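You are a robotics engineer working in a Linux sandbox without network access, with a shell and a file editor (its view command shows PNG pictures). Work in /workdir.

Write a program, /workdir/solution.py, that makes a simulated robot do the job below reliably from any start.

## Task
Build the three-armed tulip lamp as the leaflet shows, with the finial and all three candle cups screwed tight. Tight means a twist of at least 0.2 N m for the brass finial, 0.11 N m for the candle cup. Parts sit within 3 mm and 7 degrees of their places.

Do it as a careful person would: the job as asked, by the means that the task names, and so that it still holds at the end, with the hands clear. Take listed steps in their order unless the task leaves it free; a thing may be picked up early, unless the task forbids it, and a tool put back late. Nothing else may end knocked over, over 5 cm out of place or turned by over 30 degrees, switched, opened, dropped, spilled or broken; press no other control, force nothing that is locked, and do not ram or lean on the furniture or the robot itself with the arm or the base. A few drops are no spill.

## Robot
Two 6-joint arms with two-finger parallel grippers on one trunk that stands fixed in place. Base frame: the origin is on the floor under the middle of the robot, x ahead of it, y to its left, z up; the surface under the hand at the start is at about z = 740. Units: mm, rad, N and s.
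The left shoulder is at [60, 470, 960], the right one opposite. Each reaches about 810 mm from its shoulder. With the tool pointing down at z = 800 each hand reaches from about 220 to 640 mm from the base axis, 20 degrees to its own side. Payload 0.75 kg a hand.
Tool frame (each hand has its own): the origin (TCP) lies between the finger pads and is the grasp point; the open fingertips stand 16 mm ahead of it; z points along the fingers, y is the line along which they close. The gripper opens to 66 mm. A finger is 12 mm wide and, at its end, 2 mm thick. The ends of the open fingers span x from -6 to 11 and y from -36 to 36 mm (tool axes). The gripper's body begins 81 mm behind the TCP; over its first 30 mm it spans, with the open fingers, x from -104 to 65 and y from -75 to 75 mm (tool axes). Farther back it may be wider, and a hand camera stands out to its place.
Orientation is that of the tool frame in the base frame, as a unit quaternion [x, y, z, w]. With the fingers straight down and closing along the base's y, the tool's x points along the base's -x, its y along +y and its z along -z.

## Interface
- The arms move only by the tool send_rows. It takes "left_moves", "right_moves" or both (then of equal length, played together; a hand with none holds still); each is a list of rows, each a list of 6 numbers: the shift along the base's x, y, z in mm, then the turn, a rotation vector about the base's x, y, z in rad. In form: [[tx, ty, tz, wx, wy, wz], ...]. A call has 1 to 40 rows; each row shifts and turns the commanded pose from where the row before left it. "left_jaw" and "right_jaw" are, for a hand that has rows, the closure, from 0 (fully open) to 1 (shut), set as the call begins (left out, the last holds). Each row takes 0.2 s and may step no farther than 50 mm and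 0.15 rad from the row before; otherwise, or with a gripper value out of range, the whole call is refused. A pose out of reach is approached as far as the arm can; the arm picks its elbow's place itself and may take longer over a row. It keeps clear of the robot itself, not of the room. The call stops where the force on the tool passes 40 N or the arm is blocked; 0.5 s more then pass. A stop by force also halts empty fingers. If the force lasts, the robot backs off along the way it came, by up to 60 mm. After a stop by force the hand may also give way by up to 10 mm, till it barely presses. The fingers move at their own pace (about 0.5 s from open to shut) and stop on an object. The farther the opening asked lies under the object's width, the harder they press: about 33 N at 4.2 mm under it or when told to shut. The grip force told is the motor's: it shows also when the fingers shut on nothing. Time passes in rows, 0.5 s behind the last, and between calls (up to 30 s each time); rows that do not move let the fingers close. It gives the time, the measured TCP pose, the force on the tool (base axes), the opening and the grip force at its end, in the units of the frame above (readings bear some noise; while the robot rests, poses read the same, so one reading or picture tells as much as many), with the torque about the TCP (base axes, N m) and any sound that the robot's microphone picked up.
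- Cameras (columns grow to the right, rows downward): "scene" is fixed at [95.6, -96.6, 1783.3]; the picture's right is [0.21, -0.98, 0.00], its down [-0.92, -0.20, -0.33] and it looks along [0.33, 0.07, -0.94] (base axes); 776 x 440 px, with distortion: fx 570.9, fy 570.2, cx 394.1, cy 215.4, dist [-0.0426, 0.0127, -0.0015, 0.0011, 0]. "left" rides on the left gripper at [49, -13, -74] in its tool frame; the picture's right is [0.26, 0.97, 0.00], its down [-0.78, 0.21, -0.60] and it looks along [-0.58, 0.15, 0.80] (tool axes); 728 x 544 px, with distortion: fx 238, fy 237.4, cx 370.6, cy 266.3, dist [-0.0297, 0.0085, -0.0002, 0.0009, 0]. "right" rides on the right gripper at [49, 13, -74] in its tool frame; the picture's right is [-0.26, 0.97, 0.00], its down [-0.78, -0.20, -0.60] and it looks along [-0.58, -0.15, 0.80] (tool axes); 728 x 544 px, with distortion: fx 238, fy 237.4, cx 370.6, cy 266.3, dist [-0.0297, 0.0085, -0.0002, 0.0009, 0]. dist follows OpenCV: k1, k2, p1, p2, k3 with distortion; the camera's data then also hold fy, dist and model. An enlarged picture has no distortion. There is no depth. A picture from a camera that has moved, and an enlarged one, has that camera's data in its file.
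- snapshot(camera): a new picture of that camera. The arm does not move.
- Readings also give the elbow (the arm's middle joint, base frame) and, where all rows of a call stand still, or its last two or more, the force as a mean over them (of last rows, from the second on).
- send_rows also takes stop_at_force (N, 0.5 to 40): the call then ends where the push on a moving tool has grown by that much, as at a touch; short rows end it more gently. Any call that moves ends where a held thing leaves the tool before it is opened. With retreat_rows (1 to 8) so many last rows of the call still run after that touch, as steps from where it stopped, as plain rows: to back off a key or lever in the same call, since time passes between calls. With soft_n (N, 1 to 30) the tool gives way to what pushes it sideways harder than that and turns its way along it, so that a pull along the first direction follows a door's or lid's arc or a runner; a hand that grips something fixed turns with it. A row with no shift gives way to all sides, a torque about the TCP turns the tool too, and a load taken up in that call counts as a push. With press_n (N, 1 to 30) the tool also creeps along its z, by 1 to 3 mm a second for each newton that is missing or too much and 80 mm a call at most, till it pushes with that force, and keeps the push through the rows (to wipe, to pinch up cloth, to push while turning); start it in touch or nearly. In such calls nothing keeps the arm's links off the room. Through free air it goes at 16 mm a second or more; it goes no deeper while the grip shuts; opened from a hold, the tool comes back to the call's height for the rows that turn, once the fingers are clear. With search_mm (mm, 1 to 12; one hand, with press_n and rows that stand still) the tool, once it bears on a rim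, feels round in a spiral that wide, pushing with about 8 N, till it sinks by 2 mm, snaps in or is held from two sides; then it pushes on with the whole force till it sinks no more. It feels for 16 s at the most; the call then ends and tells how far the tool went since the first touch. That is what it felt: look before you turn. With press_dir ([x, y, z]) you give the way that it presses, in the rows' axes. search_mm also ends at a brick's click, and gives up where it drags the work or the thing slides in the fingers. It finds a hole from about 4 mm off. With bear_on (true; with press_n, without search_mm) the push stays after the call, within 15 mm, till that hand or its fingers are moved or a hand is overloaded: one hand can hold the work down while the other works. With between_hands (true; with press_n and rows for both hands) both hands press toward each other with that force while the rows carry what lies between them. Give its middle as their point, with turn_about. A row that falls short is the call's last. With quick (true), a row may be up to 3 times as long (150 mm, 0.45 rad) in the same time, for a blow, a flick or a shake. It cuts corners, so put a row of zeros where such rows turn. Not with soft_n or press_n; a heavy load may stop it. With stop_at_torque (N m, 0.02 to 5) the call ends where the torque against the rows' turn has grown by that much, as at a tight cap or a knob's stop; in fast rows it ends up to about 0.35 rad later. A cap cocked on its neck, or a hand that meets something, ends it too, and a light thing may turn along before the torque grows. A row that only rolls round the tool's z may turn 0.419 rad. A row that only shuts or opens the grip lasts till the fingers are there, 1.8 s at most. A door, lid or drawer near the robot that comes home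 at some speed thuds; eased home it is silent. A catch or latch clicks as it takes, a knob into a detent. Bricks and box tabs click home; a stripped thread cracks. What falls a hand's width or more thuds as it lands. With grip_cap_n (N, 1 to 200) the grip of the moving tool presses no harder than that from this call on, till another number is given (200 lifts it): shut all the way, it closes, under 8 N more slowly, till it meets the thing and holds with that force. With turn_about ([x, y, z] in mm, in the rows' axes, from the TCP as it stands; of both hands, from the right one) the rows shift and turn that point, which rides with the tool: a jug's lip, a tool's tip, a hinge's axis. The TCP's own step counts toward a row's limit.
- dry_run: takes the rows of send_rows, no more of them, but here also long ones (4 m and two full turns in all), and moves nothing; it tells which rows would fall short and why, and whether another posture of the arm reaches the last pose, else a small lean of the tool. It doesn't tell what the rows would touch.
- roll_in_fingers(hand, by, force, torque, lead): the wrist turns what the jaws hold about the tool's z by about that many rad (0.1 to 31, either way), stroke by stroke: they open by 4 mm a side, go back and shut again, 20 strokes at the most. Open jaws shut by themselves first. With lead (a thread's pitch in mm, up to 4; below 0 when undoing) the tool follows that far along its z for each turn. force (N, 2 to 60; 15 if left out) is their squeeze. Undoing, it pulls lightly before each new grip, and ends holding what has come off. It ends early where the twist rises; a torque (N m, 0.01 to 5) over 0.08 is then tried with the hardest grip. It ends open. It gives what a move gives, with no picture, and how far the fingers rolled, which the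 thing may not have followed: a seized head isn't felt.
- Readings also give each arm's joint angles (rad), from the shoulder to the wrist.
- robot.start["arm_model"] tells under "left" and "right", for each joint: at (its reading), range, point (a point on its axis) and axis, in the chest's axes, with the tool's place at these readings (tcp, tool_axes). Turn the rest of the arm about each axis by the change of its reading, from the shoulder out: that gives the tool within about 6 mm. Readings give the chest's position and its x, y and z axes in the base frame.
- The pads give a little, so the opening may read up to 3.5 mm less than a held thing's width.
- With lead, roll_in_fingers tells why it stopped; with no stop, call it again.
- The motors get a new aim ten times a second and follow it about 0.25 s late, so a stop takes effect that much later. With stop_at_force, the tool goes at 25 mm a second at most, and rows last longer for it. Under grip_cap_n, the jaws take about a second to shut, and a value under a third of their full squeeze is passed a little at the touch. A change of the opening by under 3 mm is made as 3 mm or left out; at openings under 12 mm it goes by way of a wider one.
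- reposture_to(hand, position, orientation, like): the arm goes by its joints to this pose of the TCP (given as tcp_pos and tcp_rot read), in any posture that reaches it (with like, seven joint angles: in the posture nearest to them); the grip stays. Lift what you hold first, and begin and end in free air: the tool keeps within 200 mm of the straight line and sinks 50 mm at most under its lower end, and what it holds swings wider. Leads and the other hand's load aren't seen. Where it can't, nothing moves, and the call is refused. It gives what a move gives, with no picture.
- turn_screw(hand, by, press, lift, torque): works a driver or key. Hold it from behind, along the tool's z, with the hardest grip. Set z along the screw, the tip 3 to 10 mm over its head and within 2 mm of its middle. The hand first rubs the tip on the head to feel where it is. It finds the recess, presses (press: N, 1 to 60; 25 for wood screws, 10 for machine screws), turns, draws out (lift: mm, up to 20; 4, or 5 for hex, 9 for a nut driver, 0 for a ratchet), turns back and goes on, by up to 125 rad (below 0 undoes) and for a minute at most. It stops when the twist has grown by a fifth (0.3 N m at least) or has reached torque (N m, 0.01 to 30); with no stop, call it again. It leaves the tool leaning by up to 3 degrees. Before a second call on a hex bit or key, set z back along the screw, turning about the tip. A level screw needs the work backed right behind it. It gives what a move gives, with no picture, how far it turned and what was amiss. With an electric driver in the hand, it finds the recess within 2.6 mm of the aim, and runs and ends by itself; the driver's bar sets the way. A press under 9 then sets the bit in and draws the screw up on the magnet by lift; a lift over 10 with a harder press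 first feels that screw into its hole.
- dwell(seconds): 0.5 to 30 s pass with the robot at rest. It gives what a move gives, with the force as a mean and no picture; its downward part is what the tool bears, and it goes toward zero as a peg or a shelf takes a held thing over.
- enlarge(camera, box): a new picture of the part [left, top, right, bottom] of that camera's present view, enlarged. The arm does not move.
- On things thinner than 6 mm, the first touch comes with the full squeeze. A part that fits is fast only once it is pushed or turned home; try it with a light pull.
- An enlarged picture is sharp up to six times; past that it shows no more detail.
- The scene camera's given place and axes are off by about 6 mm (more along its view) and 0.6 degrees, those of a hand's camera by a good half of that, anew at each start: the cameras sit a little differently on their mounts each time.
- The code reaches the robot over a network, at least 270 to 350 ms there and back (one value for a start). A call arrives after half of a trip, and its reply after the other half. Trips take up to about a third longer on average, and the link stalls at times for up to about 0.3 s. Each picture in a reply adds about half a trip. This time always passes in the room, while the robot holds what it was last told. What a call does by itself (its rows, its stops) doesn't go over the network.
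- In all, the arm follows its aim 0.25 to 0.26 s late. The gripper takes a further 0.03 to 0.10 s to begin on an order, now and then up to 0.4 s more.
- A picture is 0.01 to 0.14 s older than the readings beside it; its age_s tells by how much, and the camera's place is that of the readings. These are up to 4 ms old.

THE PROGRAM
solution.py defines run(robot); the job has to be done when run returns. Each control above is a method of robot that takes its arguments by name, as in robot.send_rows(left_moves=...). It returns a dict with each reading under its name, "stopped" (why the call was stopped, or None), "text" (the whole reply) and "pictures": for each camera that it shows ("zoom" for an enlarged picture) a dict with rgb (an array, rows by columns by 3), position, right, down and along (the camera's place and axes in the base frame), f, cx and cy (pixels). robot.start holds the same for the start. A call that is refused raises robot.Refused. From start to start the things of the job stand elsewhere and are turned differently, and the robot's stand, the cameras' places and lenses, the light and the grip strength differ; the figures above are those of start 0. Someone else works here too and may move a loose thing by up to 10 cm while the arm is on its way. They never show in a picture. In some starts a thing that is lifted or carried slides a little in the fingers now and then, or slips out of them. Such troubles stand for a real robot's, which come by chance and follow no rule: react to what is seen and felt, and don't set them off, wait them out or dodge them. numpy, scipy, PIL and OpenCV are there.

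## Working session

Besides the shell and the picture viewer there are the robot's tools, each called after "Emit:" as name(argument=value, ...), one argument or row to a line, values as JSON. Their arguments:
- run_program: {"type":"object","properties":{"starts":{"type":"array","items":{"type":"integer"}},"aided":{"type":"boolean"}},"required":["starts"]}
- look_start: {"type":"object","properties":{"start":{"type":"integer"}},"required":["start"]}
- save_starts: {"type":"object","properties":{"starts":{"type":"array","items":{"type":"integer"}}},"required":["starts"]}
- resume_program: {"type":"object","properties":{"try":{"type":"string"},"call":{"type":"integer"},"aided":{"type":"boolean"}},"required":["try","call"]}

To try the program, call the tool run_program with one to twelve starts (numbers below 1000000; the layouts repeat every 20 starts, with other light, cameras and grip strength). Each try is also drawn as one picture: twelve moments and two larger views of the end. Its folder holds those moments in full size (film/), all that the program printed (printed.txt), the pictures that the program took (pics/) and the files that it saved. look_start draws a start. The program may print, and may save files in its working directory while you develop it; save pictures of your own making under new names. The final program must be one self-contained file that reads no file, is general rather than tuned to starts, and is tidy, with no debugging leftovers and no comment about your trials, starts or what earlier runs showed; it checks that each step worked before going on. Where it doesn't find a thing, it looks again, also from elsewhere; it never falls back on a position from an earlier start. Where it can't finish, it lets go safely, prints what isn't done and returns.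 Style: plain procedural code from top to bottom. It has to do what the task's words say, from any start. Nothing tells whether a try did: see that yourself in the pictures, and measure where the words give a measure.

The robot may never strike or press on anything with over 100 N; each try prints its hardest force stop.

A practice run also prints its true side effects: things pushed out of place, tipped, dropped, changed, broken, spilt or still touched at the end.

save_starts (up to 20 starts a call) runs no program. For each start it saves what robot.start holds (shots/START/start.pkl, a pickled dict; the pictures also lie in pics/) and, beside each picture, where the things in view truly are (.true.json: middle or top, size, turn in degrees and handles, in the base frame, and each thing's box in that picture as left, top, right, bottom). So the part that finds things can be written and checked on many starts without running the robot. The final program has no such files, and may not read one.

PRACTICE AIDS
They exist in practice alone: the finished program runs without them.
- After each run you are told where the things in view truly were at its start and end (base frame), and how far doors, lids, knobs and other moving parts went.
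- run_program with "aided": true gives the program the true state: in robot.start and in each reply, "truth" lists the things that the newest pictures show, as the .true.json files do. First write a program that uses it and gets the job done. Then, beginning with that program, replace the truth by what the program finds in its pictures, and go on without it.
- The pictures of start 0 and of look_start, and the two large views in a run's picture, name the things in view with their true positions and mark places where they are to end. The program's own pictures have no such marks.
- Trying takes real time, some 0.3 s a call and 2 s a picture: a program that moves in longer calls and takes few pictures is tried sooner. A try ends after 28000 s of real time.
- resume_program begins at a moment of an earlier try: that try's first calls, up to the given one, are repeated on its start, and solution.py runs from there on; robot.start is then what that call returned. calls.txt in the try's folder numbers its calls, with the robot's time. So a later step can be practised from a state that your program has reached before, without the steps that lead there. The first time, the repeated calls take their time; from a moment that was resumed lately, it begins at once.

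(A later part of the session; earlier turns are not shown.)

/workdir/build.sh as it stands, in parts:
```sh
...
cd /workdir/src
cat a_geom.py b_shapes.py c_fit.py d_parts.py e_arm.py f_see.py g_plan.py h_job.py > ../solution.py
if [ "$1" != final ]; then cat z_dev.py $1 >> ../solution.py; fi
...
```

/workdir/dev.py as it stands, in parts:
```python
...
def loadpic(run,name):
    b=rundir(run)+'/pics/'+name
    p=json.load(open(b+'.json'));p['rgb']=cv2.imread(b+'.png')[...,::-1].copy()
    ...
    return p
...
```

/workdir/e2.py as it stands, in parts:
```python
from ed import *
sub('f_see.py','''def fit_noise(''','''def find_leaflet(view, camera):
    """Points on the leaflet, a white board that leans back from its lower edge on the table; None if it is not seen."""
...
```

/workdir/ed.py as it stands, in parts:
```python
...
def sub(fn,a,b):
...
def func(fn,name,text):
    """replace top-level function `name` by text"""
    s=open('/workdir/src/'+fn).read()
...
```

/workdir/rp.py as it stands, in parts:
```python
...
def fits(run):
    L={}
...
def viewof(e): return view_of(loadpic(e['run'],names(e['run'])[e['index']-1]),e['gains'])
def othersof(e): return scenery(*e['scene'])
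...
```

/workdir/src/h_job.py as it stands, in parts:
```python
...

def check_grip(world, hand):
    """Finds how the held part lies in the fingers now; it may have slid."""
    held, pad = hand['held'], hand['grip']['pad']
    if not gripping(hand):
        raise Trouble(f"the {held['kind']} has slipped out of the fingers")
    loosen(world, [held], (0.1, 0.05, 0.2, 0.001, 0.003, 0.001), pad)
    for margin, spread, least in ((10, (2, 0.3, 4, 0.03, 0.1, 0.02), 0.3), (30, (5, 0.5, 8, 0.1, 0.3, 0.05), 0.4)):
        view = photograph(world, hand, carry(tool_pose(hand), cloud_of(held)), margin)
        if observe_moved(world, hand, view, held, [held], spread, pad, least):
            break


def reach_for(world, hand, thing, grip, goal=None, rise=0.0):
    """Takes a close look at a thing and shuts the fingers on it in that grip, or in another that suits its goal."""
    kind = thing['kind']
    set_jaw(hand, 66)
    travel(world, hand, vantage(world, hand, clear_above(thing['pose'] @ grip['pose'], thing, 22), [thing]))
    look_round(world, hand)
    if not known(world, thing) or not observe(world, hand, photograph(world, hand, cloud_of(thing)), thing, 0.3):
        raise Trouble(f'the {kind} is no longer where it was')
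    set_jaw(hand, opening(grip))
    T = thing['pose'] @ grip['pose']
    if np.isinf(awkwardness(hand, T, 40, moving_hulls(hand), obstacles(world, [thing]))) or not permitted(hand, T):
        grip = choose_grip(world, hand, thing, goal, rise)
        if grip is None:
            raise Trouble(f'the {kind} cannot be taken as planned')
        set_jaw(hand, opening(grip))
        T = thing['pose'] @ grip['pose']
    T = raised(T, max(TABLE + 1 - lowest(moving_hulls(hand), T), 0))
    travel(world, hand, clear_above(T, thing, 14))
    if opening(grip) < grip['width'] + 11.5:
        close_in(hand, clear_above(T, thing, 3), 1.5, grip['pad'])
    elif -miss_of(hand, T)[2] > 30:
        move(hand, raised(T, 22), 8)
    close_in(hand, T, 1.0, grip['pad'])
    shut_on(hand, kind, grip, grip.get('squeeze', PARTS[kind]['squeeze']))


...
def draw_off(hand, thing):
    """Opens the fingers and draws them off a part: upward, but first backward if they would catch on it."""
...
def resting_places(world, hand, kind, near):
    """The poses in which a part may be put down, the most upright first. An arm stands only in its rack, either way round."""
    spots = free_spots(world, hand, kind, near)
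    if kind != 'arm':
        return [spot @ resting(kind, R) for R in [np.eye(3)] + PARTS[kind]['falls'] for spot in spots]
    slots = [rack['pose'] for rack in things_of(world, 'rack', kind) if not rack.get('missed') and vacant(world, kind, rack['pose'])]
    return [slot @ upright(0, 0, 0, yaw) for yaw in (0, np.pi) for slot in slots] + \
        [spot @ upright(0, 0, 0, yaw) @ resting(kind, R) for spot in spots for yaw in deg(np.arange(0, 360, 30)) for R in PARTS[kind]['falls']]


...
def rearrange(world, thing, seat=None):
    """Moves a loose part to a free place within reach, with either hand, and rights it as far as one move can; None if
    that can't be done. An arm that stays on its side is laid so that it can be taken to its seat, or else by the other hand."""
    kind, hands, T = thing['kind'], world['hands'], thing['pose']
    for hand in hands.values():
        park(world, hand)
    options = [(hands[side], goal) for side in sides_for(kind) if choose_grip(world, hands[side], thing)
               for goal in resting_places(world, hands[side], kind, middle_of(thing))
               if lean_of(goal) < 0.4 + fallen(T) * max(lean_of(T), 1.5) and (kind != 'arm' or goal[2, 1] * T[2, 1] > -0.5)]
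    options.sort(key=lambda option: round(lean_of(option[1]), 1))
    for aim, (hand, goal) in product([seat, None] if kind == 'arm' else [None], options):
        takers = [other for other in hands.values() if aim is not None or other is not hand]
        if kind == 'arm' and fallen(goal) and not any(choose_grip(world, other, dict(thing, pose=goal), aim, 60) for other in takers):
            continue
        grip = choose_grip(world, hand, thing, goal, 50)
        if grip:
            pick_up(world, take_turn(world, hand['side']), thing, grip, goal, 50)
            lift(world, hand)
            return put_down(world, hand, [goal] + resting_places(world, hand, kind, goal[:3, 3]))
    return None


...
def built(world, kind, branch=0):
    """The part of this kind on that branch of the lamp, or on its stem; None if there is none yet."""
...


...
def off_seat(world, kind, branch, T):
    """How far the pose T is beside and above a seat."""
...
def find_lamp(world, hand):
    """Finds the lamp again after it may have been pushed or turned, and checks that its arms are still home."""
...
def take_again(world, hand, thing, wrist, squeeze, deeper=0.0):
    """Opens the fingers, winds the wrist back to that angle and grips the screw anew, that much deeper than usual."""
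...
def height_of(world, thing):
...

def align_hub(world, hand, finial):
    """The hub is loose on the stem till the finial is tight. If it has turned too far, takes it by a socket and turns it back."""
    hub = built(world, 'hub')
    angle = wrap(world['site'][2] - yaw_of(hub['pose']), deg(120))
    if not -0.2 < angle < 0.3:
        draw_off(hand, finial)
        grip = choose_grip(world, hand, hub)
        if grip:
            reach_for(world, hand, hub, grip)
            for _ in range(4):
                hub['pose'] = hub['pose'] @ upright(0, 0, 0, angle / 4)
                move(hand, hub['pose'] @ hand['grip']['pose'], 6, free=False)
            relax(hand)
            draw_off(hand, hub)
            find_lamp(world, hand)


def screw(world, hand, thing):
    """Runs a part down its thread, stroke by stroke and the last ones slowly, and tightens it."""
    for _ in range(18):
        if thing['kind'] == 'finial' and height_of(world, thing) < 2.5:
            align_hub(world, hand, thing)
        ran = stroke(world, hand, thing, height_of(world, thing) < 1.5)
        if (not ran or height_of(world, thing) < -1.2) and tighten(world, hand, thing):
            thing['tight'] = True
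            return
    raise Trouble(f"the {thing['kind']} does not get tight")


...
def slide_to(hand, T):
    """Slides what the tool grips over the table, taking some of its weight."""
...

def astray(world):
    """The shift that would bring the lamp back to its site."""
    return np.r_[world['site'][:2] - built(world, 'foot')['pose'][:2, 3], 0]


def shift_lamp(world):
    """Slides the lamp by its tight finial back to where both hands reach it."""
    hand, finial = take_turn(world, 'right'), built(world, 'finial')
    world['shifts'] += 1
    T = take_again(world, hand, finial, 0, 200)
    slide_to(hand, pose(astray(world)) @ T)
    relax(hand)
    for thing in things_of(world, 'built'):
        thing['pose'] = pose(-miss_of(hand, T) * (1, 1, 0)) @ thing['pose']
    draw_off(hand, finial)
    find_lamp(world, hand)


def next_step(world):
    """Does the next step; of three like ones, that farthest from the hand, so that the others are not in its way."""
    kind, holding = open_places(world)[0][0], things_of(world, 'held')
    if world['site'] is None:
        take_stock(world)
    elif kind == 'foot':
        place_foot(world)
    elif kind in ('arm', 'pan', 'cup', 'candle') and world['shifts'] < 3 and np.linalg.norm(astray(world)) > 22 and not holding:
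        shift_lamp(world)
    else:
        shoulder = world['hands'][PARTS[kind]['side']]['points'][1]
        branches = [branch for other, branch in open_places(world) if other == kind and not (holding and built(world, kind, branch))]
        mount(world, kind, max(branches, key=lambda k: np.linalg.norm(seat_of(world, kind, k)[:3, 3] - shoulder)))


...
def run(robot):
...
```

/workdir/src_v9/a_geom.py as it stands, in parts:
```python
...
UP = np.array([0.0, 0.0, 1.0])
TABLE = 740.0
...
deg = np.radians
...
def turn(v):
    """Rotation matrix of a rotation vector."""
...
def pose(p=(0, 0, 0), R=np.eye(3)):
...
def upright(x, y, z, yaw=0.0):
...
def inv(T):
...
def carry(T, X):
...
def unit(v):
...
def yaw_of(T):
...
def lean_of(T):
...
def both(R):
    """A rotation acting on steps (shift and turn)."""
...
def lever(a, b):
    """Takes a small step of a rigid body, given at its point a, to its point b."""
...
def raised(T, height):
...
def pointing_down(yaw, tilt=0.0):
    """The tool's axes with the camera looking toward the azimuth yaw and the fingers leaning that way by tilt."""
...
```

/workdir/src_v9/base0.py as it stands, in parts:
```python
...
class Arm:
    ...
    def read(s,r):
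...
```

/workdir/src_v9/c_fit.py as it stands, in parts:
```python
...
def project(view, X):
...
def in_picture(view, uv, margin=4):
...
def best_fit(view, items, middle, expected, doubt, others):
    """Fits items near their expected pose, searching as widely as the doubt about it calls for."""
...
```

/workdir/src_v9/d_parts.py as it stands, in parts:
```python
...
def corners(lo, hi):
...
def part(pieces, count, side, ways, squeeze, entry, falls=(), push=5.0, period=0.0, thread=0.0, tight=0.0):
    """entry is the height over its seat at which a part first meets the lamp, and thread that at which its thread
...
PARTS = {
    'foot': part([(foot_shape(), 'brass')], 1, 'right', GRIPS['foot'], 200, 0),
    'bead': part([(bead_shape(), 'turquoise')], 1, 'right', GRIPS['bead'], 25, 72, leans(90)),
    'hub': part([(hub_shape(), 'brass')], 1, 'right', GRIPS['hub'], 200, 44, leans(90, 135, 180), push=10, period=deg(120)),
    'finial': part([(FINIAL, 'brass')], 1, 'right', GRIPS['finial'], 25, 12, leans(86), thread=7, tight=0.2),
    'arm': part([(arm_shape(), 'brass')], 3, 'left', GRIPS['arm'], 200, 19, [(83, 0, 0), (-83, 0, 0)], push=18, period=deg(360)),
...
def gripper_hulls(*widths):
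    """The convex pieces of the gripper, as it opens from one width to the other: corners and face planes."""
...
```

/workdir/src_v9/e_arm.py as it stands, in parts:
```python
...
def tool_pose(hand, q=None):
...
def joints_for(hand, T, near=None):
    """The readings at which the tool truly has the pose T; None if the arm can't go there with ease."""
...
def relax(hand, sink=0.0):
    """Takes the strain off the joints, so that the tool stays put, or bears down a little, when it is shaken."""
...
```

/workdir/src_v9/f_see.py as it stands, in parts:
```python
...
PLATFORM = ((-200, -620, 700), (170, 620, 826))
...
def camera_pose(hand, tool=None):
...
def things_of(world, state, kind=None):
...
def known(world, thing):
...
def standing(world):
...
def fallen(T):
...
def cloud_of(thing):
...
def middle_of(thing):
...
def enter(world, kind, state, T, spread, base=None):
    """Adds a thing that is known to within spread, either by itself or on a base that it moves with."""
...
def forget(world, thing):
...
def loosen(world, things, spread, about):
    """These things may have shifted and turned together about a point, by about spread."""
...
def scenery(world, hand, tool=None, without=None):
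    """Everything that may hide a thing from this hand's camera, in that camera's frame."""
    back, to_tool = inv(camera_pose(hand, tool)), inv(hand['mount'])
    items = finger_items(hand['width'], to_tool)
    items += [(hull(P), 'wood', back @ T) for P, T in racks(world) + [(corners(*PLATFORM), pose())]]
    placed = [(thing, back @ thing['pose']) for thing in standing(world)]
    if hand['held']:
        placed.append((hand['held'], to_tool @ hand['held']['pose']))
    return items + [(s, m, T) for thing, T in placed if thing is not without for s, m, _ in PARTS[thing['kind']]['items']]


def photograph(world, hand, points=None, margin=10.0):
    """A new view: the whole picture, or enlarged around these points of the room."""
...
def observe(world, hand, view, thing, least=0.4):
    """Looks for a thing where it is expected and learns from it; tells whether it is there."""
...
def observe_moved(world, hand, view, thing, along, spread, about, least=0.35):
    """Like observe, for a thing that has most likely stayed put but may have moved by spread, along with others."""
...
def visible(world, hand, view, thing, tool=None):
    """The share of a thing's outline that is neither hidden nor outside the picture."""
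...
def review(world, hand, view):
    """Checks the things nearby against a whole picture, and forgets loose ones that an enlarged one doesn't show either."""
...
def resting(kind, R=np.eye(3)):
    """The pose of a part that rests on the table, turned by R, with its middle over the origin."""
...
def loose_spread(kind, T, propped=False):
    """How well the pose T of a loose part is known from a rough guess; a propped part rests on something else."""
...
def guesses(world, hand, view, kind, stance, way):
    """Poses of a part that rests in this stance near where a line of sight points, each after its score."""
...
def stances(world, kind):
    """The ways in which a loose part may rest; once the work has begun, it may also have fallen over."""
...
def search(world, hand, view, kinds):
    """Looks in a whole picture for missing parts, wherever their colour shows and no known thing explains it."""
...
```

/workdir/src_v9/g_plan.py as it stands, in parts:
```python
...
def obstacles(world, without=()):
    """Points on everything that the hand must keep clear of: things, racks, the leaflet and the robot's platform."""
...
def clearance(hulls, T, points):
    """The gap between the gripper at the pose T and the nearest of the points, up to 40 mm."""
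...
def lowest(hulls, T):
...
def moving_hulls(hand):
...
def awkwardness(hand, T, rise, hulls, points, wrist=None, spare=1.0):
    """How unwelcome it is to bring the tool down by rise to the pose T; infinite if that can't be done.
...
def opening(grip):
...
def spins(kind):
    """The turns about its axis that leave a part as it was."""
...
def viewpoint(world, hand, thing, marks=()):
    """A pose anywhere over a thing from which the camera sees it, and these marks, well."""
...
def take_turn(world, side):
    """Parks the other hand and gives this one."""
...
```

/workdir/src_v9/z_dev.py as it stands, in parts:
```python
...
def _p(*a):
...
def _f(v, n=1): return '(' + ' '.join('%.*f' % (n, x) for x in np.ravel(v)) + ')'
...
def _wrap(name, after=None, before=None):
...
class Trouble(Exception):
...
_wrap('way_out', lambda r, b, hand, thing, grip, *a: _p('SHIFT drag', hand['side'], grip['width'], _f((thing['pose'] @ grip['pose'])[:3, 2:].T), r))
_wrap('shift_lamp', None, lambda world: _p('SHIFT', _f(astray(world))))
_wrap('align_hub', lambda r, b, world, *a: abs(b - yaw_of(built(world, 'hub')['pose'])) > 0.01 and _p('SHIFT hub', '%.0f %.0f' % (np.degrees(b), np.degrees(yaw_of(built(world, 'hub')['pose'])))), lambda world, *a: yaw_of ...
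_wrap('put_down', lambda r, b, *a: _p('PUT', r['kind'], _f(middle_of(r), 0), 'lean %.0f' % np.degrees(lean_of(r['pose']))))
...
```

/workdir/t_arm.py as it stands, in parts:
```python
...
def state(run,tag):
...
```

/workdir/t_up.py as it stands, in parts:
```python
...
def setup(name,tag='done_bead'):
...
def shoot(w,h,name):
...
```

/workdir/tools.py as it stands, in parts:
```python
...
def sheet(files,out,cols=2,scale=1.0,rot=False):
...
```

```bash
cd /workdir && cat > t_up2.py <<'E'
from t_up import *
import rp
_c=rp.confirm
def confirm(w,h,v,c):
    if c: print('  cands',[(round(float(s),2),k,int(np.degrees(lean_of(T))),carry(T,PARTS[k]['middle']).round().tolist()) for s,k,T in c])
    return _c(w,h,v,c)
rp.confirm=confirm
_m=rp.match
def match(w,h,v,t):
    r=_m(w,h,v,t)
    if t['kind']=='hub':
        at=camera_pose(h)@r['pose']; print('     z%.1f from %3.0f: sh %.2f su %.1f n %d'%(v['f']/238,np.degrees(lean_of(t['pose'])),r['share'],r['surprise'],r['count']),carry(at,PARTS['hub']['middle']).round(1),'lean %.0f'%np.degrees(lean_of(at)))
    return r
rp.match=match
for whole,zoom in (('225_right','226_zoom'),('242_right','243_zoom')):
    w,h=setup(whole); v=shoot(w,h,whole)
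    for t in sorted(standing(w),key=lambda t:np.linalg.norm(middle_of(t)-camera_pose(h)[:3,3]))[:6]:
        if visible(w,h,v,t)>0.7: observe(w,h,v,t,0.3)
    class Rb:
        def enlarge(s,camera,box): return dict(pictures={'zoom':loadpic(run,zoom)})
    h['robot']=Rb(); print(whole); rp.search(w,h,v,['hub'])
    t=things_of(w,'loose','hub')[0]; print('found',middle_of(t),np.degrees(lean_of(t['pose'])))
    m=middle_of(t); yaw=yaw_of(t['pose']); forget(w,t)
    for name in (zoom,'253_zoom','231_zoom'):
      v=shoot(w,h,name); print(name)
      for R in (np.eye(3),turn((np.pi,0,0))):
        T=upright(*m[:2],0,yaw)@resting('hub',R)
        t=enter(w,'hub','loose',T,loose_spread('hub',T)); r=match(w,h,v,t); forget(w,t)
E
python3 t_up2.py 2>&1 | cut -c1-400
```

```text
225_right
  cands [(0.6, 'hub', 135, [215.0, -360.0, 759.0]), (0.56, 'hub', 179, [215.0, -359.0, 756.0]), (0.55, 'hub', 0, [213.0, -361.0, 756.0]), (0.51, 'hub', 134, [210.0, -358.0, 759.0]), (0.49, 'hub', 0, [209.0, -358.0, 756.0]), (0.47, 'hub', 180, [217.0, -364.0, 756.0])]
     z1.0 from 135: sh 0.72 su 3.5 n 261 [ 213.8 -360.4  752.8] lean 164
     z1.0 from 180: sh 0.72 su 1.3 n 253 [ 214.3 -359.3  752.8] lean 169
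     z1.0 from   0: sh 0.76 su 1.4 n 411 [ 215.9 -358.2  762. ] lean 10
     z1.0 from 135: sh 0.36 su 1.6 n 276 [ 208.6 -360.1  744.4] lean 130
     z1.0 from   0: sh 0.76 su 1.5 n 416 [ 215.9 -358.2  762. ] lean 10
     z1.0 from 180: sh 0.73 su 1.5 n 261 [ 214.2 -359.3  752.7] lean 169
     z3.5 from 135: sh 0.36 su 5.2 n 340 [ 214.4 -360.1  748.4] lean 148
     z3.5 from 135: sh 0.56 su 3.5 n 278 [ 214.6 -359.9  755.5] lean 166
     z3.5 from 180: sh 0.60 su 3.5 n 265 [ 215.3 -359.4  754.6] lean 170
     z3.5 from 180: sh 0.58 su 1.2 n 249 [ 215.3 -359.5  754.6] lean 169
     z3.5 from   0: sh 0.54 su 4.3 n 485 [ 216.9 -357.1  765.8] lean 2
     z3.5 from   0: sh 0.56 su 1.7 n 431 [ 216.6 -357.8  765. ] lean 11
     z3.5 from 135: sh 0.14 su 1.0 n 283 [ 209.  -358.3  760.1] lean 133
     z3.5 from 135: sh 0.15 su 2.0 n 293 [ 207.6 -360.1  744.4] lean 133
     z3.5 from   0: sh 0.54 su 4.3 n 484 [ 216.9 -357.1  765.7] lean 2
     z3.5 from   0: sh 0.58 su 1.4 n 472 [ 217.  -357.1  766.2] lean 3
     z3.5 from 180: sh 0.58 su 3.6 n 249 [ 215.4 -359.4  755. ] lean 170
     z3.5 from 180: sh 0.56 su 1.2 n 247 [ 215.1 -359.1  755.6] lean 169
found [ 215.456 -359.181  755.917] 170.17341062587843
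226_zoom
     z3.5 from   0: sh 0.55 su 4.5 n 479 [ 216.8 -357.2  765.7] lean 2
     z3.5 from 180: sh 0.59 su 3.6 n 251 [ 215.3 -359.4  755. ] lean 170
253_zoom
     z3.2 from   0: sh 0.36 su 3.4 n 444 [ 216.6 -357.9  760.1] lean 1
     z3.2 from 180: sh 0.66 su 1.6 n 255 [ 216.7 -357.6  756.4] lean 176
231_zoom
     z2.8 from   0: sh 0.31 su 2.2 n 474 [ 221.7 -357.5  757.7] lean 1
     z2.8 from 180: sh 0.36 su 1.3 n 309 [ 217.3 -357.6  754.9] lean 177
242_right
  cands [(0.63, 'hub', 0, [214.0, -360.0, 756.0]), (0.62, 'hub', 179, [215.0, -359.0, 756.0]), (0.53, 'hub', 135, [215.0, -359.0, 759.0]), (0.51, 'hub', 134, [210.0, -359.0, 759.0]), (0.48, 'hub', 90, [205.0, -360.0, 763.0]), (0.47, 'hub', 0, [221.0, -356.0, 756.0])]
     z1.0 from   0: sh 0.73 su 1.5 n 395 [ 215.9 -358.   763.6] lean 12
     z1.0 from 180: sh 0.71 su 1.3 n 265 [ 214.7 -358.9  755.7] lean 169
     z1.0 from 135: sh 0.71 su 3.4 n 284 [ 214.1 -360.3  754.3] lean 164
     z1.0 from 135: sh 0.36 su 1.5 n 285 [ 208.6 -360.   745.2] lean 130
     z1.0 from  90: sh 0.31 su 1.3 n 260 [ 207.5 -359.8  758.2] lean 101
     z1.0 from   0: sh 0.73 su 1.7 n 396 [ 216.  -358.   763.7] lean 11
     z3.4 from   0: sh 0.56 su 4.1 n 480 [ 217.1 -357.2  765.7] lean 2
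     z3.4 from   0: sh 0.58 su 1.9 n 411 [ 216.9 -357.8  766.7] lean 12
     z3.4 from 180: sh 0.55 su 0.8 n 313 [ 216.8 -356.9  754.6] lean 178
     z3.4 from 180: sh 0.59 su 1.2 n 251 [ 215.4 -359.1  755.9] lean 169
     z3.4 from 135: sh 0.37 su 5.3 n 339 [ 214.7 -360.3  748.1] lean 148
     z3.4 from 135: sh 0.59 su 3.6 n 260 [ 214.9 -359.6  756.6] lean 166
     z3.4 from 135: sh 0.14 su 0.5 n 291 [ 210.  -358.7  758.5] lean 135
     z3.4 from 135: sh 0.16 su 1.4 n 287 [ 208.  -359.6  752.5] lean 128
     z3.4 from  90: sh 0.19 su 2.3 n 297 [ 192.6 -345.9  762.5] lean 91
     z3.4 from  90: sh 0.25 su 2.6 n 240 [ 193.2 -345.   760.9] lean 100
     z3.4 from   0: sh 0.55 su 4.2 n 482 [ 217.2 -357.2  765.7] lean 2
     z3.4 from   0: sh 0.56 su 1.9 n 418 [ 216.9 -357.8  766.6] lean 11
found [ 216.036 -358.705  756.009] 0.07259910883691396
243_zoom
     z3.4 from   0: sh 0.57 su 3.9 n 473 [ 217.3 -357.3  764.7] lean 2
     z3.4 from 180: sh 0.55 su 1.0 n 316 [ 217.  -357.   753.5] lean 178
253_zoom
     z3.2 from   0: sh 0.38 su 3.9 n 442 [ 216.4 -357.6  761. ] lean 1
     z3.2 from 180: sh 0.65 su 1.5 n 259 [ 216.5 -357.6  755.9] lean 176
231_zoom
     z2.8 from   0: sh 0.32 su 2.3 n 475 [ 220.9 -357.3  758.4] lean 1
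     z2.8 from 180: sh 0.36 su 1.5 n 313 [ 217.2 -357.5  754.3] lean 177
```

```bash
cd /workdir && export OMP_NUM_THREADS=1 && cat > t_flip.py <<'E'
from t_arm import *
import collections
def one(run):
    out=[]
    for e in fits(run).values():
        if e['who']=='reach_for' and e['kind'] in('hub','pan','cup','shade'):
            p=PARTS[e['kind']]; F=pose(p['middle'],turn((np.pi,0,0)))@pose(-p['middle'])
            v=viewof(e); o=othersof(e); L=lever(np.zeros(3),F[:3,3]); L=both(F).T@L
            r=best_fit(v,p['items'],p['middle'],e['expected']@F,L@e['doubt']@L.T+np.diag([4,4,1,0,0,0]),o)
            out.append((e['kind'],run[1],round(e['result']['share'],2),round(r['share'],2)))
    return out
if __name__=='__main__':
    from multiprocessing import Pool
    with Pool(2) as p: R=sum(p.map(one,[(40,s) for s in range(50,60)]+[(36,s) for s in range(40,50)]),[])
    for k in('hub','pan','cup','shade'):
        r=sorted([x for x in R if x[0]==k],key=lambda x:x[2]-x[3]); print(k,len(r),'min share',min(x[2] for x in r),[(x[1],float(x[2]),float(x[3])) for x in r[:5]])
E
time python3 t_flip.py
```

```text
hub 20 min share 0.56 [(49, 0.59, 0.42), (45, 0.56, 0.38), (44, 0.57, 0.38), (53, 0.62, 0.43), (54, 0.64, 0.44)]
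pan 65 min share 0.78 [(52, 0.78, 0.61), (54, 0.79, 0.62), (41, 0.81, 0.64), (48, 0.79, 0.62), (51, 0.81, 0.63)]
cup 60 min share 0.72 [(55, 0.72, 0.52), (55, 0.73, 0.5), (56, 0.82, 0.56), (45, 0.77, 0.51), (43, 0.75, 0.48)]
shade 60 min share 0.39 [(44, 0.42, 0.14), (51, 0.4, 0.12), (54, 0.39, 0.11), (49, 0.46, 0.13), (42, 0.43, 0.09)]
real	0m27.057s
user	0m47.640s
sys	0m0.677s
```

```bash
cd /workdir && export OMP_NUM_THREADS=1 && grep -E "PUT" runs/044_start69/dev.txt | cut -c1-60 | tail -12 | tr '\n' ';'; cat > t_fin.py <<'E'
from t_arm import *
import rp
rp.permitted=lambda h,T:True
w=state((44,69),'0665_recover'); h=w['hands']['right']; t=things_of(w,'loose','finial')[0]
print(middle_of(t),t['pose'][:3,2],[(o['kind'],middle_of(o)[:2].round().tolist()) for o in standing(w) if o['pose'][1,3]<-100])
pts=obstacles(w,[t]); kind='finial'
def tilt(y): return int(round(np.degrees(np.arctan2(y['pose'][0,2],-y['pose'][2,2]))))
goals=[g for g in resting_places(w,h,kind,middle_of(t))]
print([g[:2,3].round().tolist() for g in goals[:4]])
for y in PARTS[kind]['grips']:
    if y['cost']<25 or abs(tilt(y))>70: continue
    hulls=gripper_hulls(y['width'],opening(y)); poses=[s@y['pose'] for s in spins(kind)]
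    print(tilt(y),'self %.1f'%clearance(gripper_hulls(y['width']+3.5),y['pose'],PARTS[kind]['cloud']),'pick %.1f'%min(awkwardness(h,t['pose']@G,60,hulls,pts) for G in poses),
      'lying',['%.1f'%min(awkwardness(h,g@G,60,hulls,pts) for G in poses) for g in goals[4:8]],'up',['%.1f'%min(awkwardness(h,g@G,50,hulls,pts) for G in poses) for g in goals[:4]])
E
python3 t_fin.py
```

```text
[481 1010s] PUT finial (520 -422 752) lean 89;[525 1102s] PUT finial (282 -288 751) lean 89;[569 1196s] PUT finial (522 -421 752) lean 89;[617 1296s] PUT finial (279 -288 751) lean 89;[665 1399s] PUT finial (521 -418 751) lean 90;[719 1519s] PUT finial (279 -288 751) lean 89;[763 1612s] PUT finial (521 -421 751) lean 89;[808 1706s] PUT finial (278 -287 751) lean 90;[855 1807s] PUT finial (519 -418 751) lean 89;[900 1901s] PUT finial (281 -284 754) lean 80;[955 2028s] PUT finial (280 -283 754) lean 80;[999 2126s] PUT finial (520 -421 764) lean 0;[ 520.588 -417.655  751.382] [-0.993 -0.117  0.006] [('cup', [402.0, -400.0]), ('cup', [367.0, -207.0]), ('shade', [418.0, -320.0]), ('shade', [521.0, -275.0]), ('cup', [337.0, -384.0]), ('shade', [407.0, -495.0]), ('finial', [521.0, -418.0])]
[[280.0, -286.0], [475.0, -151.0], [265.0, -196.0], [415.0, -106.0]]
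35 self 1.9 pick inf lying ['inf', 'inf', 'inf', 'inf'] up ['2.7', '1.4', '2.0', '1.6']
40 self 1.9 pick inf lying ['inf', 'inf', 'inf', 'inf'] up ['3.5', '1.5', '2.1', '1.6']
45 self 1.9 pick inf lying ['inf', 'inf', 'inf', 'inf'] up ['3.9', '1.6', '3.1', '2.3']
50 self 1.9 pick inf lying ['inf', 'inf', 'inf', 'inf'] up ['4.4', '1.9', '4.3', '3.0']
55 self 2.0 pick inf lying ['inf', 'inf', 'inf', 'inf'] up ['4.8', '2.4', '5.0', '7.7']
60 self 2.0 pick inf lying ['inf', 'inf', 'inf', 'inf'] up ['9.0', '3.6', '7.5', '9.4']
65 self 2.0 pick inf lying ['inf', 'inf', 'inf', '7.1'] up ['inf', 'inf', 'inf', 'inf']
-35 self 1.9 pick inf lying ['inf', 'inf', 'inf', 'inf'] up ['1.4', '1.3', '1.6', '1.6']
-40 self 1.9 pick inf lying ['inf', 'inf', 'inf', 'inf'] up ['1.7', '1.8', '2.0', '1.9']
-45 self 1.9 pick inf lying ['inf', 'inf', 'inf', 'inf'] up ['2.4', '2.6', '2.3', '2.7']
-50 self 1.9 pick inf lying ['inf', 'inf', 'inf', 'inf'] up ['6.6', '7.0', '6.6', '7.2']
-55 self 2.0 pick inf lying ['12.5', '11.2', '13.5', '11.0'] up ['inf', 'inf', 'inf', 'inf']
-60 self 2.0 pick inf lying ['10.3', '3.1', '10.8', '8.7'] up ['inf', 'inf', 'inf', 'inf']
-65 self 2.0 pick inf lying ['8.6', '2.3', '8.8', '2.8'] up ['inf', 'inf', 'inf', 'inf']
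```

```bash
cd /workdir && export OMP_NUM_THREADS=1 && cat >> t_fin.py <<'E'
print('----')
for y in PARTS[kind]['grips']:
    if y['cost']<25 or abs(tilt(y)) not in (45,50,55): continue
    hulls=gripper_hulls(y['width'],opening(y))
    for g in goals[4:6]:
        T=min((g@s@y['pose'] for s in spins(kind)),key=lambda T:T[2,2]); q=joints_for(h,T); q2=None if q is None else joints_for(h,raised(T,60),q)
        print(tilt(y),T[:3,3].round(),T[:3,2].round(2),'tips %.1f body %.1f'%(lowest(hulls,T)-TABLE,lowest(hulls[:4],T)-TABLE),'gap %.1f'%clearance(hulls,T,pts),None if q is None else q.round(2),None if q2 is None else q2.round(2))
print(h['limits'])
E
python3 t_fin.py | sed -n '/----/,$p'
```

```text
----
45 [ 270. -295.  757.] [ 0.5   0.42 -0.75] tips 4.5 body 10.4 gap -25.9 None None
45 [ 464. -159.  757.] [ 0.52  0.4  -0.75] tips 4.5 body 10.4 gap -12.2 None None
50 [ 270. -294.  758.] [ 0.45  0.38 -0.81] tips 4.5 body 22.7 gap -25.6 None None
50 [ 465. -159.  758.] [ 0.47  0.36 -0.81] tips 4.5 body 22.7 gap -5.2 None None
55 [ 270. -294.  759.] [ 0.4   0.33 -0.86] tips 4.6 body 34.9 gap -25.3 None None
55 [ 465. -159.  759.] [ 0.41  0.31 -0.86] tips 4.6 body 34.9 gap 2.9 None None
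-45 [ 274. -291.  762.] [ 0.5   0.42 -0.75] tips 4.2 body 28.6 gap -13.6 None None
-45 [ 469. -156.  762.] [ 0.52  0.4  -0.75] tips 4.2 body 28.6 gap -1.4 None None
-50 [ 274. -291.  762.] [ 0.45  0.38 -0.81] tips 4.2 body 37.0 gap -7.3 None None
-50 [ 469. -155.  762.] [ 0.47  0.36 -0.81] tips 4.2 body 37.0 gap 6.0 None None
-55 [ 275. -290.  763.] [ 0.4   0.33 -0.86] tips 4.3 body 45.2 gap -0.7 None None
-55 [ 470. -155.  763.] [ 0.41  0.31 -0.86] tips 4.3 body 45.2 gap 12.8 None None
[[-3.054  3.054]
 [-1.815  1.222]
 [ 0.035  3.107]
 [-3.054  3.054]
 [-1.833  2.199]
 [-3.054  3.054]]
```

```bash
cd /workdir && export OMP_NUM_THREADS=1 && cat > t_fin2.py <<'E'
from t_arm import *
import rp
rp.permitted=lambda h,T:True
w=state((44,69),'0665_recover')
def best(h,kind,T,goal,pts):
    b=np.inf
    for y in PARTS[kind]['grips']:
        if y['cost']<25 or clearance(gripper_hulls(y['width']+3.5),y['pose'],PARTS[kind]['cloud'])<0: continue
        hulls=gripper_hulls(y['width'],opening(y)); poses=[s@y['pose'] for s in spins(kind)]
        c=min(awkwardness(h,T@G,60,hulls,pts) for G in poses)
        if c<b: b=min(b,c+min(awkwardness(h,goal@G,50,hulls,pts) for G in poses))
    return b
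def row(a):
    kind,f,xy=a; h=w['hands']['right']; pts=obstacles(dict(w,things=[]))
    spot=upright(*xy,0,np.arctan2(xy[1]+470,xy[0]-60)); R=PARTS[kind]['falls'][f]
    return kind,int(np.degrees(lean_of(pose(R=R)))),xy,' '.join('%4.0f'%best(h,kind,spot@upright(0,0,0,yaw)@resting(kind,R),spot@resting(kind),pts) for yaw in deg(np.arange(0,360,30)))
if __name__=='__main__':
    from multiprocessing import Pool
    with Pool(2) as p:
        for r in p.map(row,[(k,f,xy) for k,f in(('finial',0),('cup',1),('hub',0),('pan',0),('candle',0),('shade',0),('bead',0)) for xy in((280,-286),(500,-400))],1): print('%-7s%4d %s'%r[:3],r[3])
E
time python3 t_fin2.py
```

```text
finial   86 (280, -286)  inf   10    5    5    5    5    5    5    5   16  inf  inf
finial   86 (500, -400)   11    5    4    4    4    4    3    4    4    4    4    5
cup     104 (280, -286)  inf   12   10   10   10   10   10   10   10  inf  inf  inf
cup     104 (500, -400)   12   10    9    8    8    9  inf    9    8    8    9   10
hub      90 (280, -286)  inf   11    5    4    4    5    5    5    6  inf  inf  inf
hub      90 (500, -400)  inf    5    4    4    4    4    5    4    4    4    4    5
pan      80 (280, -286)   21    7    6    5    5    6    7    6    6   10  inf  inf
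pan      80 (500, -400)  inf    6    6    5    5    7    8    7    5    5    6    6
candle   90 (280, -286)   27   10    5    5    4    4    4    4    5   19  inf  inf
candle   90 (500, -400)   14    5    4    3    3    3    3    3    3    3    4    5
shade    89 (280, -286)    9    4    3    3    3    3    4    3    3    5   12  inf
shade    89 (500, -400)    5    3    3    3    3    3    3    3    3    3    3    3
bead     90 (280, -286)  inf    7    6    6    6    6    6    6    6  inf  inf  inf
bead     90 (500, -400)  inf    6    5    5    5    5    7    5    5    5    5    6
real	1m2.584s
user	2m2.866s
sys	0m0.093s
```

```bash
cd /workdir && export OMP_NUM_THREADS=1 && python3 - <<'E'
from ed import *
# --- lying directions and look-ahead
sub('h_job.py',"""        return [spot @ resting(kind, R) for R in [np.eye(3)] + PARTS[kind]['falls'] for spot in spots]
""","""        return [spot @ resting(kind) for spot in spots] + \\
            [spot @ upright(0, 0, 0, yaw) @ resting(kind, R) for R in PARTS[kind]['falls'] for yaw in deg([110, -110, 180]) for spot in spots]
""")
sub('h_job.py',"""An arm that stays on its side is laid so that it can be taken to its seat, or else by the other hand.\"\"\"""",
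"""One that stays on its side is laid, if possible, so that the next move can right it;
    an arm so that it can be taken to its seat, or else by the other hand.\"\"\"""")
sub('h_job.py',"""    for aim, (hand, goal) in product([seat, None] if kind == 'arm' else [None], options):
        takers = [other for other in hands.values() if aim is not None or other is not hand]
        if kind == 'arm' and fallen(goal) and not any(""","""    for choosy, (hand, goal) in product((True, False), options):
        aim = (seat if kind == 'arm' else pose(goal[:3, 3] * (1, 1, 0)) @ resting(kind)) if choosy else None
        takers = [other for other in hands.values() if aim is not None or kind != 'arm' or other is not hand]
        if fallen(goal) and not any(""")
# --- the other way up
sub('h_job.py',"""def reach_for(world""",'''def check_side_up(world, hand, view, thing):
    """From afar a part may look much the same upside down; this close view tells."""
    kind, middle = thing['kind'], PARTS[thing['kind']]['middle']
    if thing['state'] == 'loose' and abs(thing['pose'][2, 2]) > 0.92 and any(R[2, 2] < -0.99 for R in PARTS[kind]['falls']):
        before, share = (thing['pose'], world['doubt']), match(world, hand, view, thing)['share']
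        thing['pose'] = thing['pose'] @ pose(middle, turn((np.pi, 0, 0))) @ pose(-middle)
        loosen(world, [thing], (3, 3, 4, 0.02, 0.02, 0.05), middle_of(thing))
        if observe(world, hand, view, thing, max(share + 0.05, 0.4)):
            raise Trouble(f'the {kind} lies the other way up')
        thing['pose'], world['doubt'] = before


def reach_for(world''')
sub('h_job.py',"""    if not known(world, thing) or not observe(world, hand, photograph(world, hand, cloud_of(thing)), thing, 0.3):
        raise Trouble(f'the {kind} is no longer where it was')
""","""    if known(world, thing):
        view = photograph(world, hand, cloud_of(thing))
        check_side_up(world, hand, view, thing)
    if not known(world, thing) or not observe(world, hand, view, thing, 0.3):
        raise Trouble(f'the {kind} is no longer where it was')
""")
# --- never let go of a part that is neither seen nor down
sub('h_job.py','''    """Finds how the held part lies in the fingers now; it may have slid."""''','''    """Finds how the held part lies in the fingers now, for it may have slid; tells whether that is seen."""''')
sub('h_job.py',"""        if observe_moved(world, hand, view, held, [held], spread, pad, least):
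            break
""","""        if observe_moved(world, hand, view, held, [held], spread, pad, least):
            return True
    return False
""")
sub('h_job.py',"""    check_grip(world, hand)
    beside, above = off_seat(world, kind, branch, tool_pose(hand) @ hand['held']['pose'])
    return beside < 5 and -6 < above < (0.6 * part['entry'] + 0.4 * part['thread'] if part['push'] > 5 or part['thread'] else 2.5)
""","""    may_stick = check_grip(world, hand) and part['push'] > 5
    beside, above = off_seat(world, kind, branch, tool_pose(hand) @ hand['held']['pose'])
    return beside < 5 and -6 < above < (0.6 * part['entry'] + 0.4 * part['thread'] if may_stick or part['thread'] else 2.5)
""")
# --- turning the lamp instead of the loose hub
func('h_job.py','align_hub','')
sub('h_job.py',"""        if thing['kind'] == 'finial' and height_of(world, thing) < 2.5:
            align_hub(world, hand, thing)
""","")
func('h_job.py','astray','''
def astray(world):
    """The shift that would bring the lamp back to its site and, while it has no arms, the clockwise turn.
    The hub is loose on the stem till the finial is tight, and may have turned."""
    angle = (yaw_of(built(world, 'hub')['pose']) - world['site'][2]) % deg(120)
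    turned = 0.2 < angle < deg(120) - 0.3 and not things_of(world, 'built', 'arm')
    return np.r_[world['site'][:2] - built(world, 'foot')['pose'][:2, 3], 0], angle * turned


def needs_shift(world):
    shift, angle = astray(world)
    return world['shifts'] < 4 and not things_of(world, 'held') and (np.linalg.norm(shift) > 22 or angle > 0)
''')
func('h_job.py','shift_lamp','''
def shift_lamp(world):
    """Slides and turns the lamp by its finial, the way that keeps it tight, to where both hands reach all its studs."""
    hand, finial = take_turn(world, 'right'), built(world, 'finial')
    world['shifts'] += 1
    T, (shift, angle) = take_again(world, hand, finial, -1.0, 200), astray(world)
    slide_to(hand, pose(shift) @ T @ upright(0, 0, 0, angle))
    relax(hand)
    at = T[:3, 3] * (1, 1, 0)
    motion = upright(*tool_pose(hand)[:2, 3], 0, -angle) @ pose(-at)
    for thing in things_of(world, 'built'):
        thing['pose'] = motion @ thing['pose']
    draw_off(hand, finial)
    find_lamp(world, hand)
''')
sub('h_job.py',"and world['shifts'] < 3 and np.linalg.norm(astray(world)) > 22 and not holding:","and needs_shift(world):")
s=open('src/z_dev.py').read()
s='\n'.join(l for l in s.split('\n') if not l.startswith("_wrap('align_hub'")).replace("_p('SHIFT', _f(astray(world)))","_p('SHIFT', astray(world))")
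open('src/z_dev.py','w').write(s)
E
./build.sh; grep -n -B3 -A3 "^def screw(" src/h_job.py
cat > t_vp.py <<'E'
from t_up import *
import rp
rp.permitted=lambda h,T:True
w,h=setup('')
for xy in((216,-358),(205,-200),(230,-450),(200,-120)):
    T=upright(*xy,0,0.3)@resting('hub',turn((np.pi,0,0))); t=enter(w,'hub','loose',T,loose_spread('hub',T))
    points, hulls = obstacles(w), moving_hulls(h); top = np.r_[middle_of(t)[:2], cloud_of(t)[:, 2].max()]
    poses = [(rise,int(np.degrees(yaw)),int(np.degrees(tilt)),pose(top + rise * UP, pointing_down(yaw, tilt))) for rise in (45, 90, 150) for yaw in deg(np.arange(0, 360, 30)) for tilt in deg([0, 20])]
    o=sorted([(awkwardness(h,T,20,hulls,points)+0.02*r,r,y,k,visible(w,h,h['lens'],t,T)) for r,y,k,T in poses])
    print(xy,' | '.join('%.1f r%d y%d t%d v%.2f'%x for x in o[:16])); P=viewpoint(w,h,t); print('   ->',camera_pose(h,P)[:3,3].round(),visible(w,h,h['lens'],t,P)); forget(w,t)
E
python3 t_vp.py
```

```text
2385 solution.py
552-    return ran
553-
554-
555:def screw(world, hand, thing):
556-    """Runs a part down its thread, stroke by stroke and the last ones slowly, and tightens it."""
557-    for _ in range(18):
558-        ran = stroke(world, hand, thing, height_of(world, thing) < 1.5)
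(216, -358) 2.3 r45 y0 t0 v1.00 | 2.8 r45 y180 t0 v1.00 | 2.8 r90 y0 t0 v1.00 | 3.1 r90 y0 t20 v1.01 | 3.3 r90 y180 t0 v1.00 | 3.4 r90 y150 t0 v1.00 | 3.4 r90 y29 t0 v1.00 | 3.5 r90 y29 t20 v1.00 | 3.5 r90 y330 t0 v1.00 | 3.7 r90 y330 t20 v1.00 | 3.7 r90 y150 t20 v1.00 | 3.7 r45 y0 t20 v0.63 | 3.7 r90 y59 t0 v1.00 | 3.7 r90 y90 t0 v1.00 | 3.8 r90 y119 t0 v1.00 | 3.8 r90 y300 t0 v1.00
   -> [ 169. -344.  888.] 1.0
(205, -200) 2.7 r45 y180 t0 v1.00 | 2.8 r45 y0 t0 v0.94 | 3.0 r90 y180 t0 v1.00 | 3.1 r45 y180 t20 v1.00 | 3.2 r90 y0 t0 v0.96 | 3.2 r90 y0 t20 v0.60 | 3.5 r90 y180 t20 v1.00 | 3.6 r90 y59 t0 v1.00 | 3.7 r90 y29 t0 v0.93 | 3.7 r90 y90 t0 v1.00 | 3.7 r90 y150 t0 v1.00 | 3.7 r90 y119 t0 v1.00 | 3.8 r90 y330 t0 v1.00 | 3.8 r90 y150 t20 v1.00 | 3.8 r90 y300 t0 v1.00 | 3.9 r90 y330 t20 v0.91
   -> [ 252. -214.  888.] 1.0
(230, -450) 2.2 r45 y0 t0 v1.00 | 2.7 r45 y29 t0 v1.00 | 2.8 r90 y0 t0 v1.00 | 2.8 r90 y0 t20 v1.00 | 2.9 r45 y330 t0 v1.00 | 3.0 r90 y330 t0 v1.00 | 3.1 r45 y150 t0 v1.00 | 3.1 r90 y29 t0 v1.00 | 3.1 r90 y90 t0 v1.00 | 3.1 r90 y270 t0 v1.00 | 3.2 r90 y29 t20 v1.00 | 3.2 r90 y119 t0 v1.00 | 3.2 r90 y330 t20 v1.00 | 3.3 r90 y150 t0 v1.00 | 3.3 r90 y59 t0 v1.00 | 3.3 r90 y239 t0 v1.00
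   -> [ 183. -436.  888.] 1.0
(200, -120) 3.1 r45 y180 t0 v1.00 | 3.1 r90 y180 t0 v1.00 | 3.3 r45 y0 t0 v0.70 | 3.3 r90 y0 t20 v0.45 | 3.4 r90 y0 t0 v0.86 | 3.5 r90 y180 t20 v1.00 | 3.6 r90 y59 t0 v0.94 | 3.7 r90 y90 t0 v1.00 | 3.7 r90 y29 t0 v0.86 | 3.7 r90 y119 t0 v1.00 | 3.8 r90 y150 t0 v1.00 | 3.8 r90 y330 t0 v0.98 | 3.8 r90 y300 t0 v1.00 | 4.0 r150 y59 t0 v0.96 | 4.0 r90 y150 t20 v1.00 | 4.0 r150 y59 t20 v0.90
   -> [ 247. -134.  888.] 1.0
```

```bash
cd /workdir && export OMP_NUM_THREADS=1 && cat > t_pl.py <<'E'
from t_up import *
w,h=setup(''); ims=[]
for name in ('230_right','252_right','242_right','309_right'):
    v=shoot(w,h,name); C=camera_pose(h); im=np.clip(v['image'][...,::-1]*1.5,0,255).astype(np.uint8); print(C[:3,3].round())
    for x,z,col in((170,826,(0,0,255)),(180,826,(0,255,0)),(190,826,(255,0,0)),(180,740,(255,255,0))):
        P=np.c_[np.full(120,x),np.linspace(-600,600,120),np.full(120,z)]; X=carry(inv(C),P); uv=project(v,X[X[:,2]>10])
        for p in uv[in_picture(v,uv)]: cv2.circle(im,tuple(p.round().astype(int)),2,col,-1)
    ims.append(im)
sheet(ims,'v/a.png',2,0.85,True)
E
python3 t_pl.py
```

```text
[ 168. -344.  891.]
[ 227. -342.  891.]
[ 253. -316. 1030.]
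[237. -74. 987.]
```

View /workdir/v/a.png

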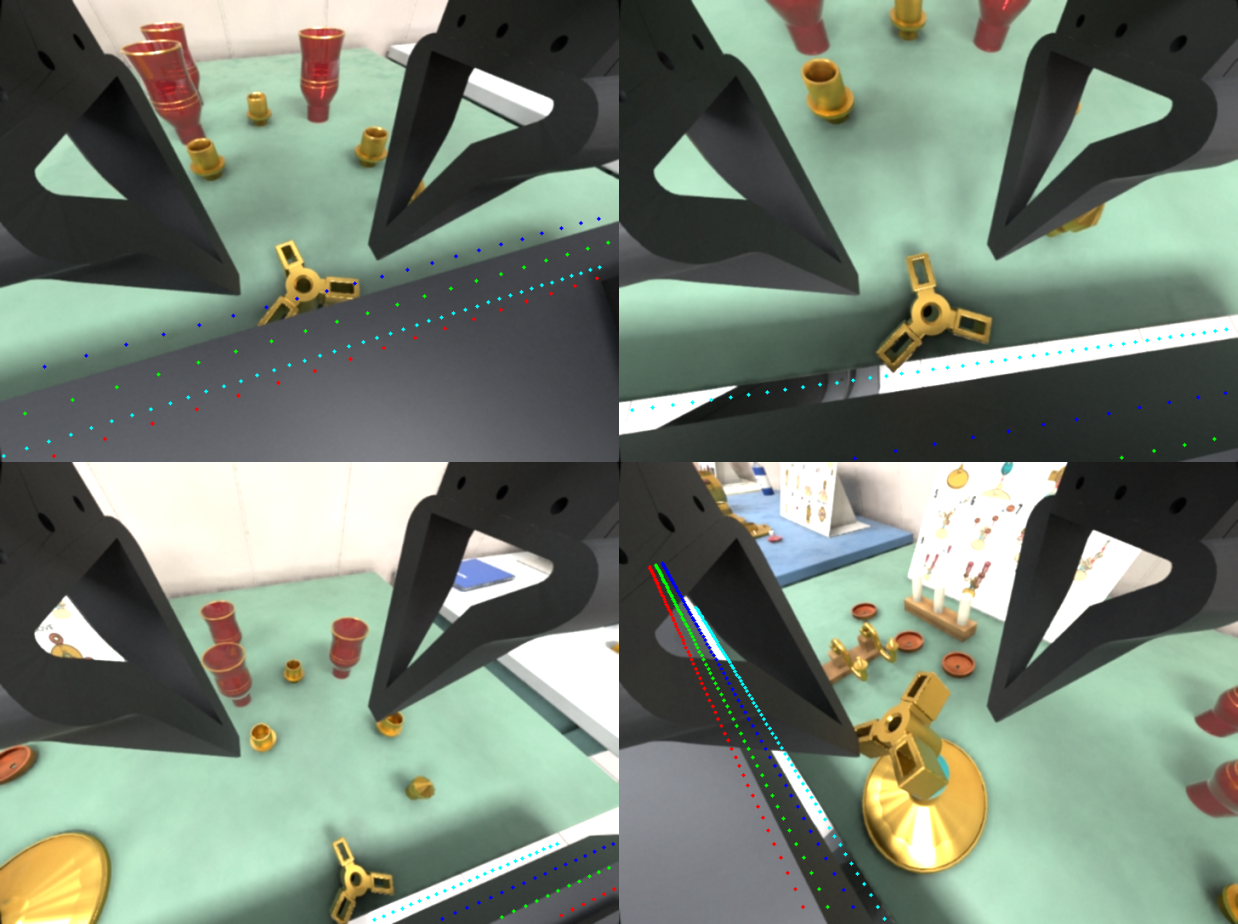

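```bash
cd /workdir && export OMP_NUM_THREADS=1 && python3 - <<'E'
from ed import *
sub('f_see.py',"[(corners(*PLATFORM), pose())]]","[(corners(*PLATFORM), pose((12, 0, 18)))]]")
E
python3 t_vp.py | grep -- '->'; cat > t_up3.py <<'E'
from t_up import *
import rp
w,h=setup(''); v=shoot(w,h,'242_right')
for t in sorted(standing(w),key=lambda t:np.linalg.norm(middle_of(t)-camera_pose(h)[:3,3]))[:6]:
    if visible(w,h,v,t)>0.7: observe(w,h,v,t,0.3)
class Rb:
    def __init__(s,z): s.z=z
    def enlarge(s,camera,box): return dict(pictures={'zoom':loadpic(run,s.z)})
h['robot']=Rb('243_zoom'); rp.search(w,h,v,['hub']); t=things_of(w,'loose','hub')[0]; print('far',middle_of(t),np.degrees(lean_of(t['pose'])))
v=shoot(w,h,'252_right'); h['robot']=Rb('253_zoom'); review(w,h,v); print('known',known(w,t))
v=shoot(w,h,'253_zoom')
for k in range(2):
    try: check_side_up(w,h,v,t); print('stays')
    except Trouble as e: print(e)
    print(middle_of(t),np.degrees(lean_of(t['pose'])))
# what look_closer would make of it from this place
v=shoot(w,h,'252_right'); h['robot']=Rb('253_zoom'); m=middle_of(t); way=unit(carry(inv(camera_pose(h)),m)); forget(w,t)
f=confirm(w,h,v,[(1,'hub',upright(*m,y)@pose(-m)@t['pose']) for y in(0,np.pi)]+[g for st in stances(w,'hub') for g in guesses(w,h,v,'hub',st,way)]); print('closer',middle_of(f),np.degrees(lean_of(f['pose'])))
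E
python3 t_up3.py; sed -n 1,200p ksim.py | grep -n "rp.__dict__" 
```

```text
   -> [ 263. -372.  888.] 1.0
   -> [ 252. -214.  888.] 0.9673202614379085
   -> [ 183. -436.  888.] 1.0
   -> [ 247. -134.  933.] 0.8833333333333333
far [ 216.036 -358.705  756.009] 0.07259910883691396
known True
the hub lies the other way up
[ 216.681 -357.914  755.067] 176.58206269905025
stays
[ 216.681 -357.914  755.067] 176.58206269905025
closer [ 216.648 -358.003  755.455] 175.9883538494154
37:rp.__dict__.update(follow=follow,shut_on=shut_on,set_jaw=set_jaw,lower=lower,screw=screw,look_closer=look_closer,relax=nop,check_grip=nop,look_round=nop,photograph=nop,
```

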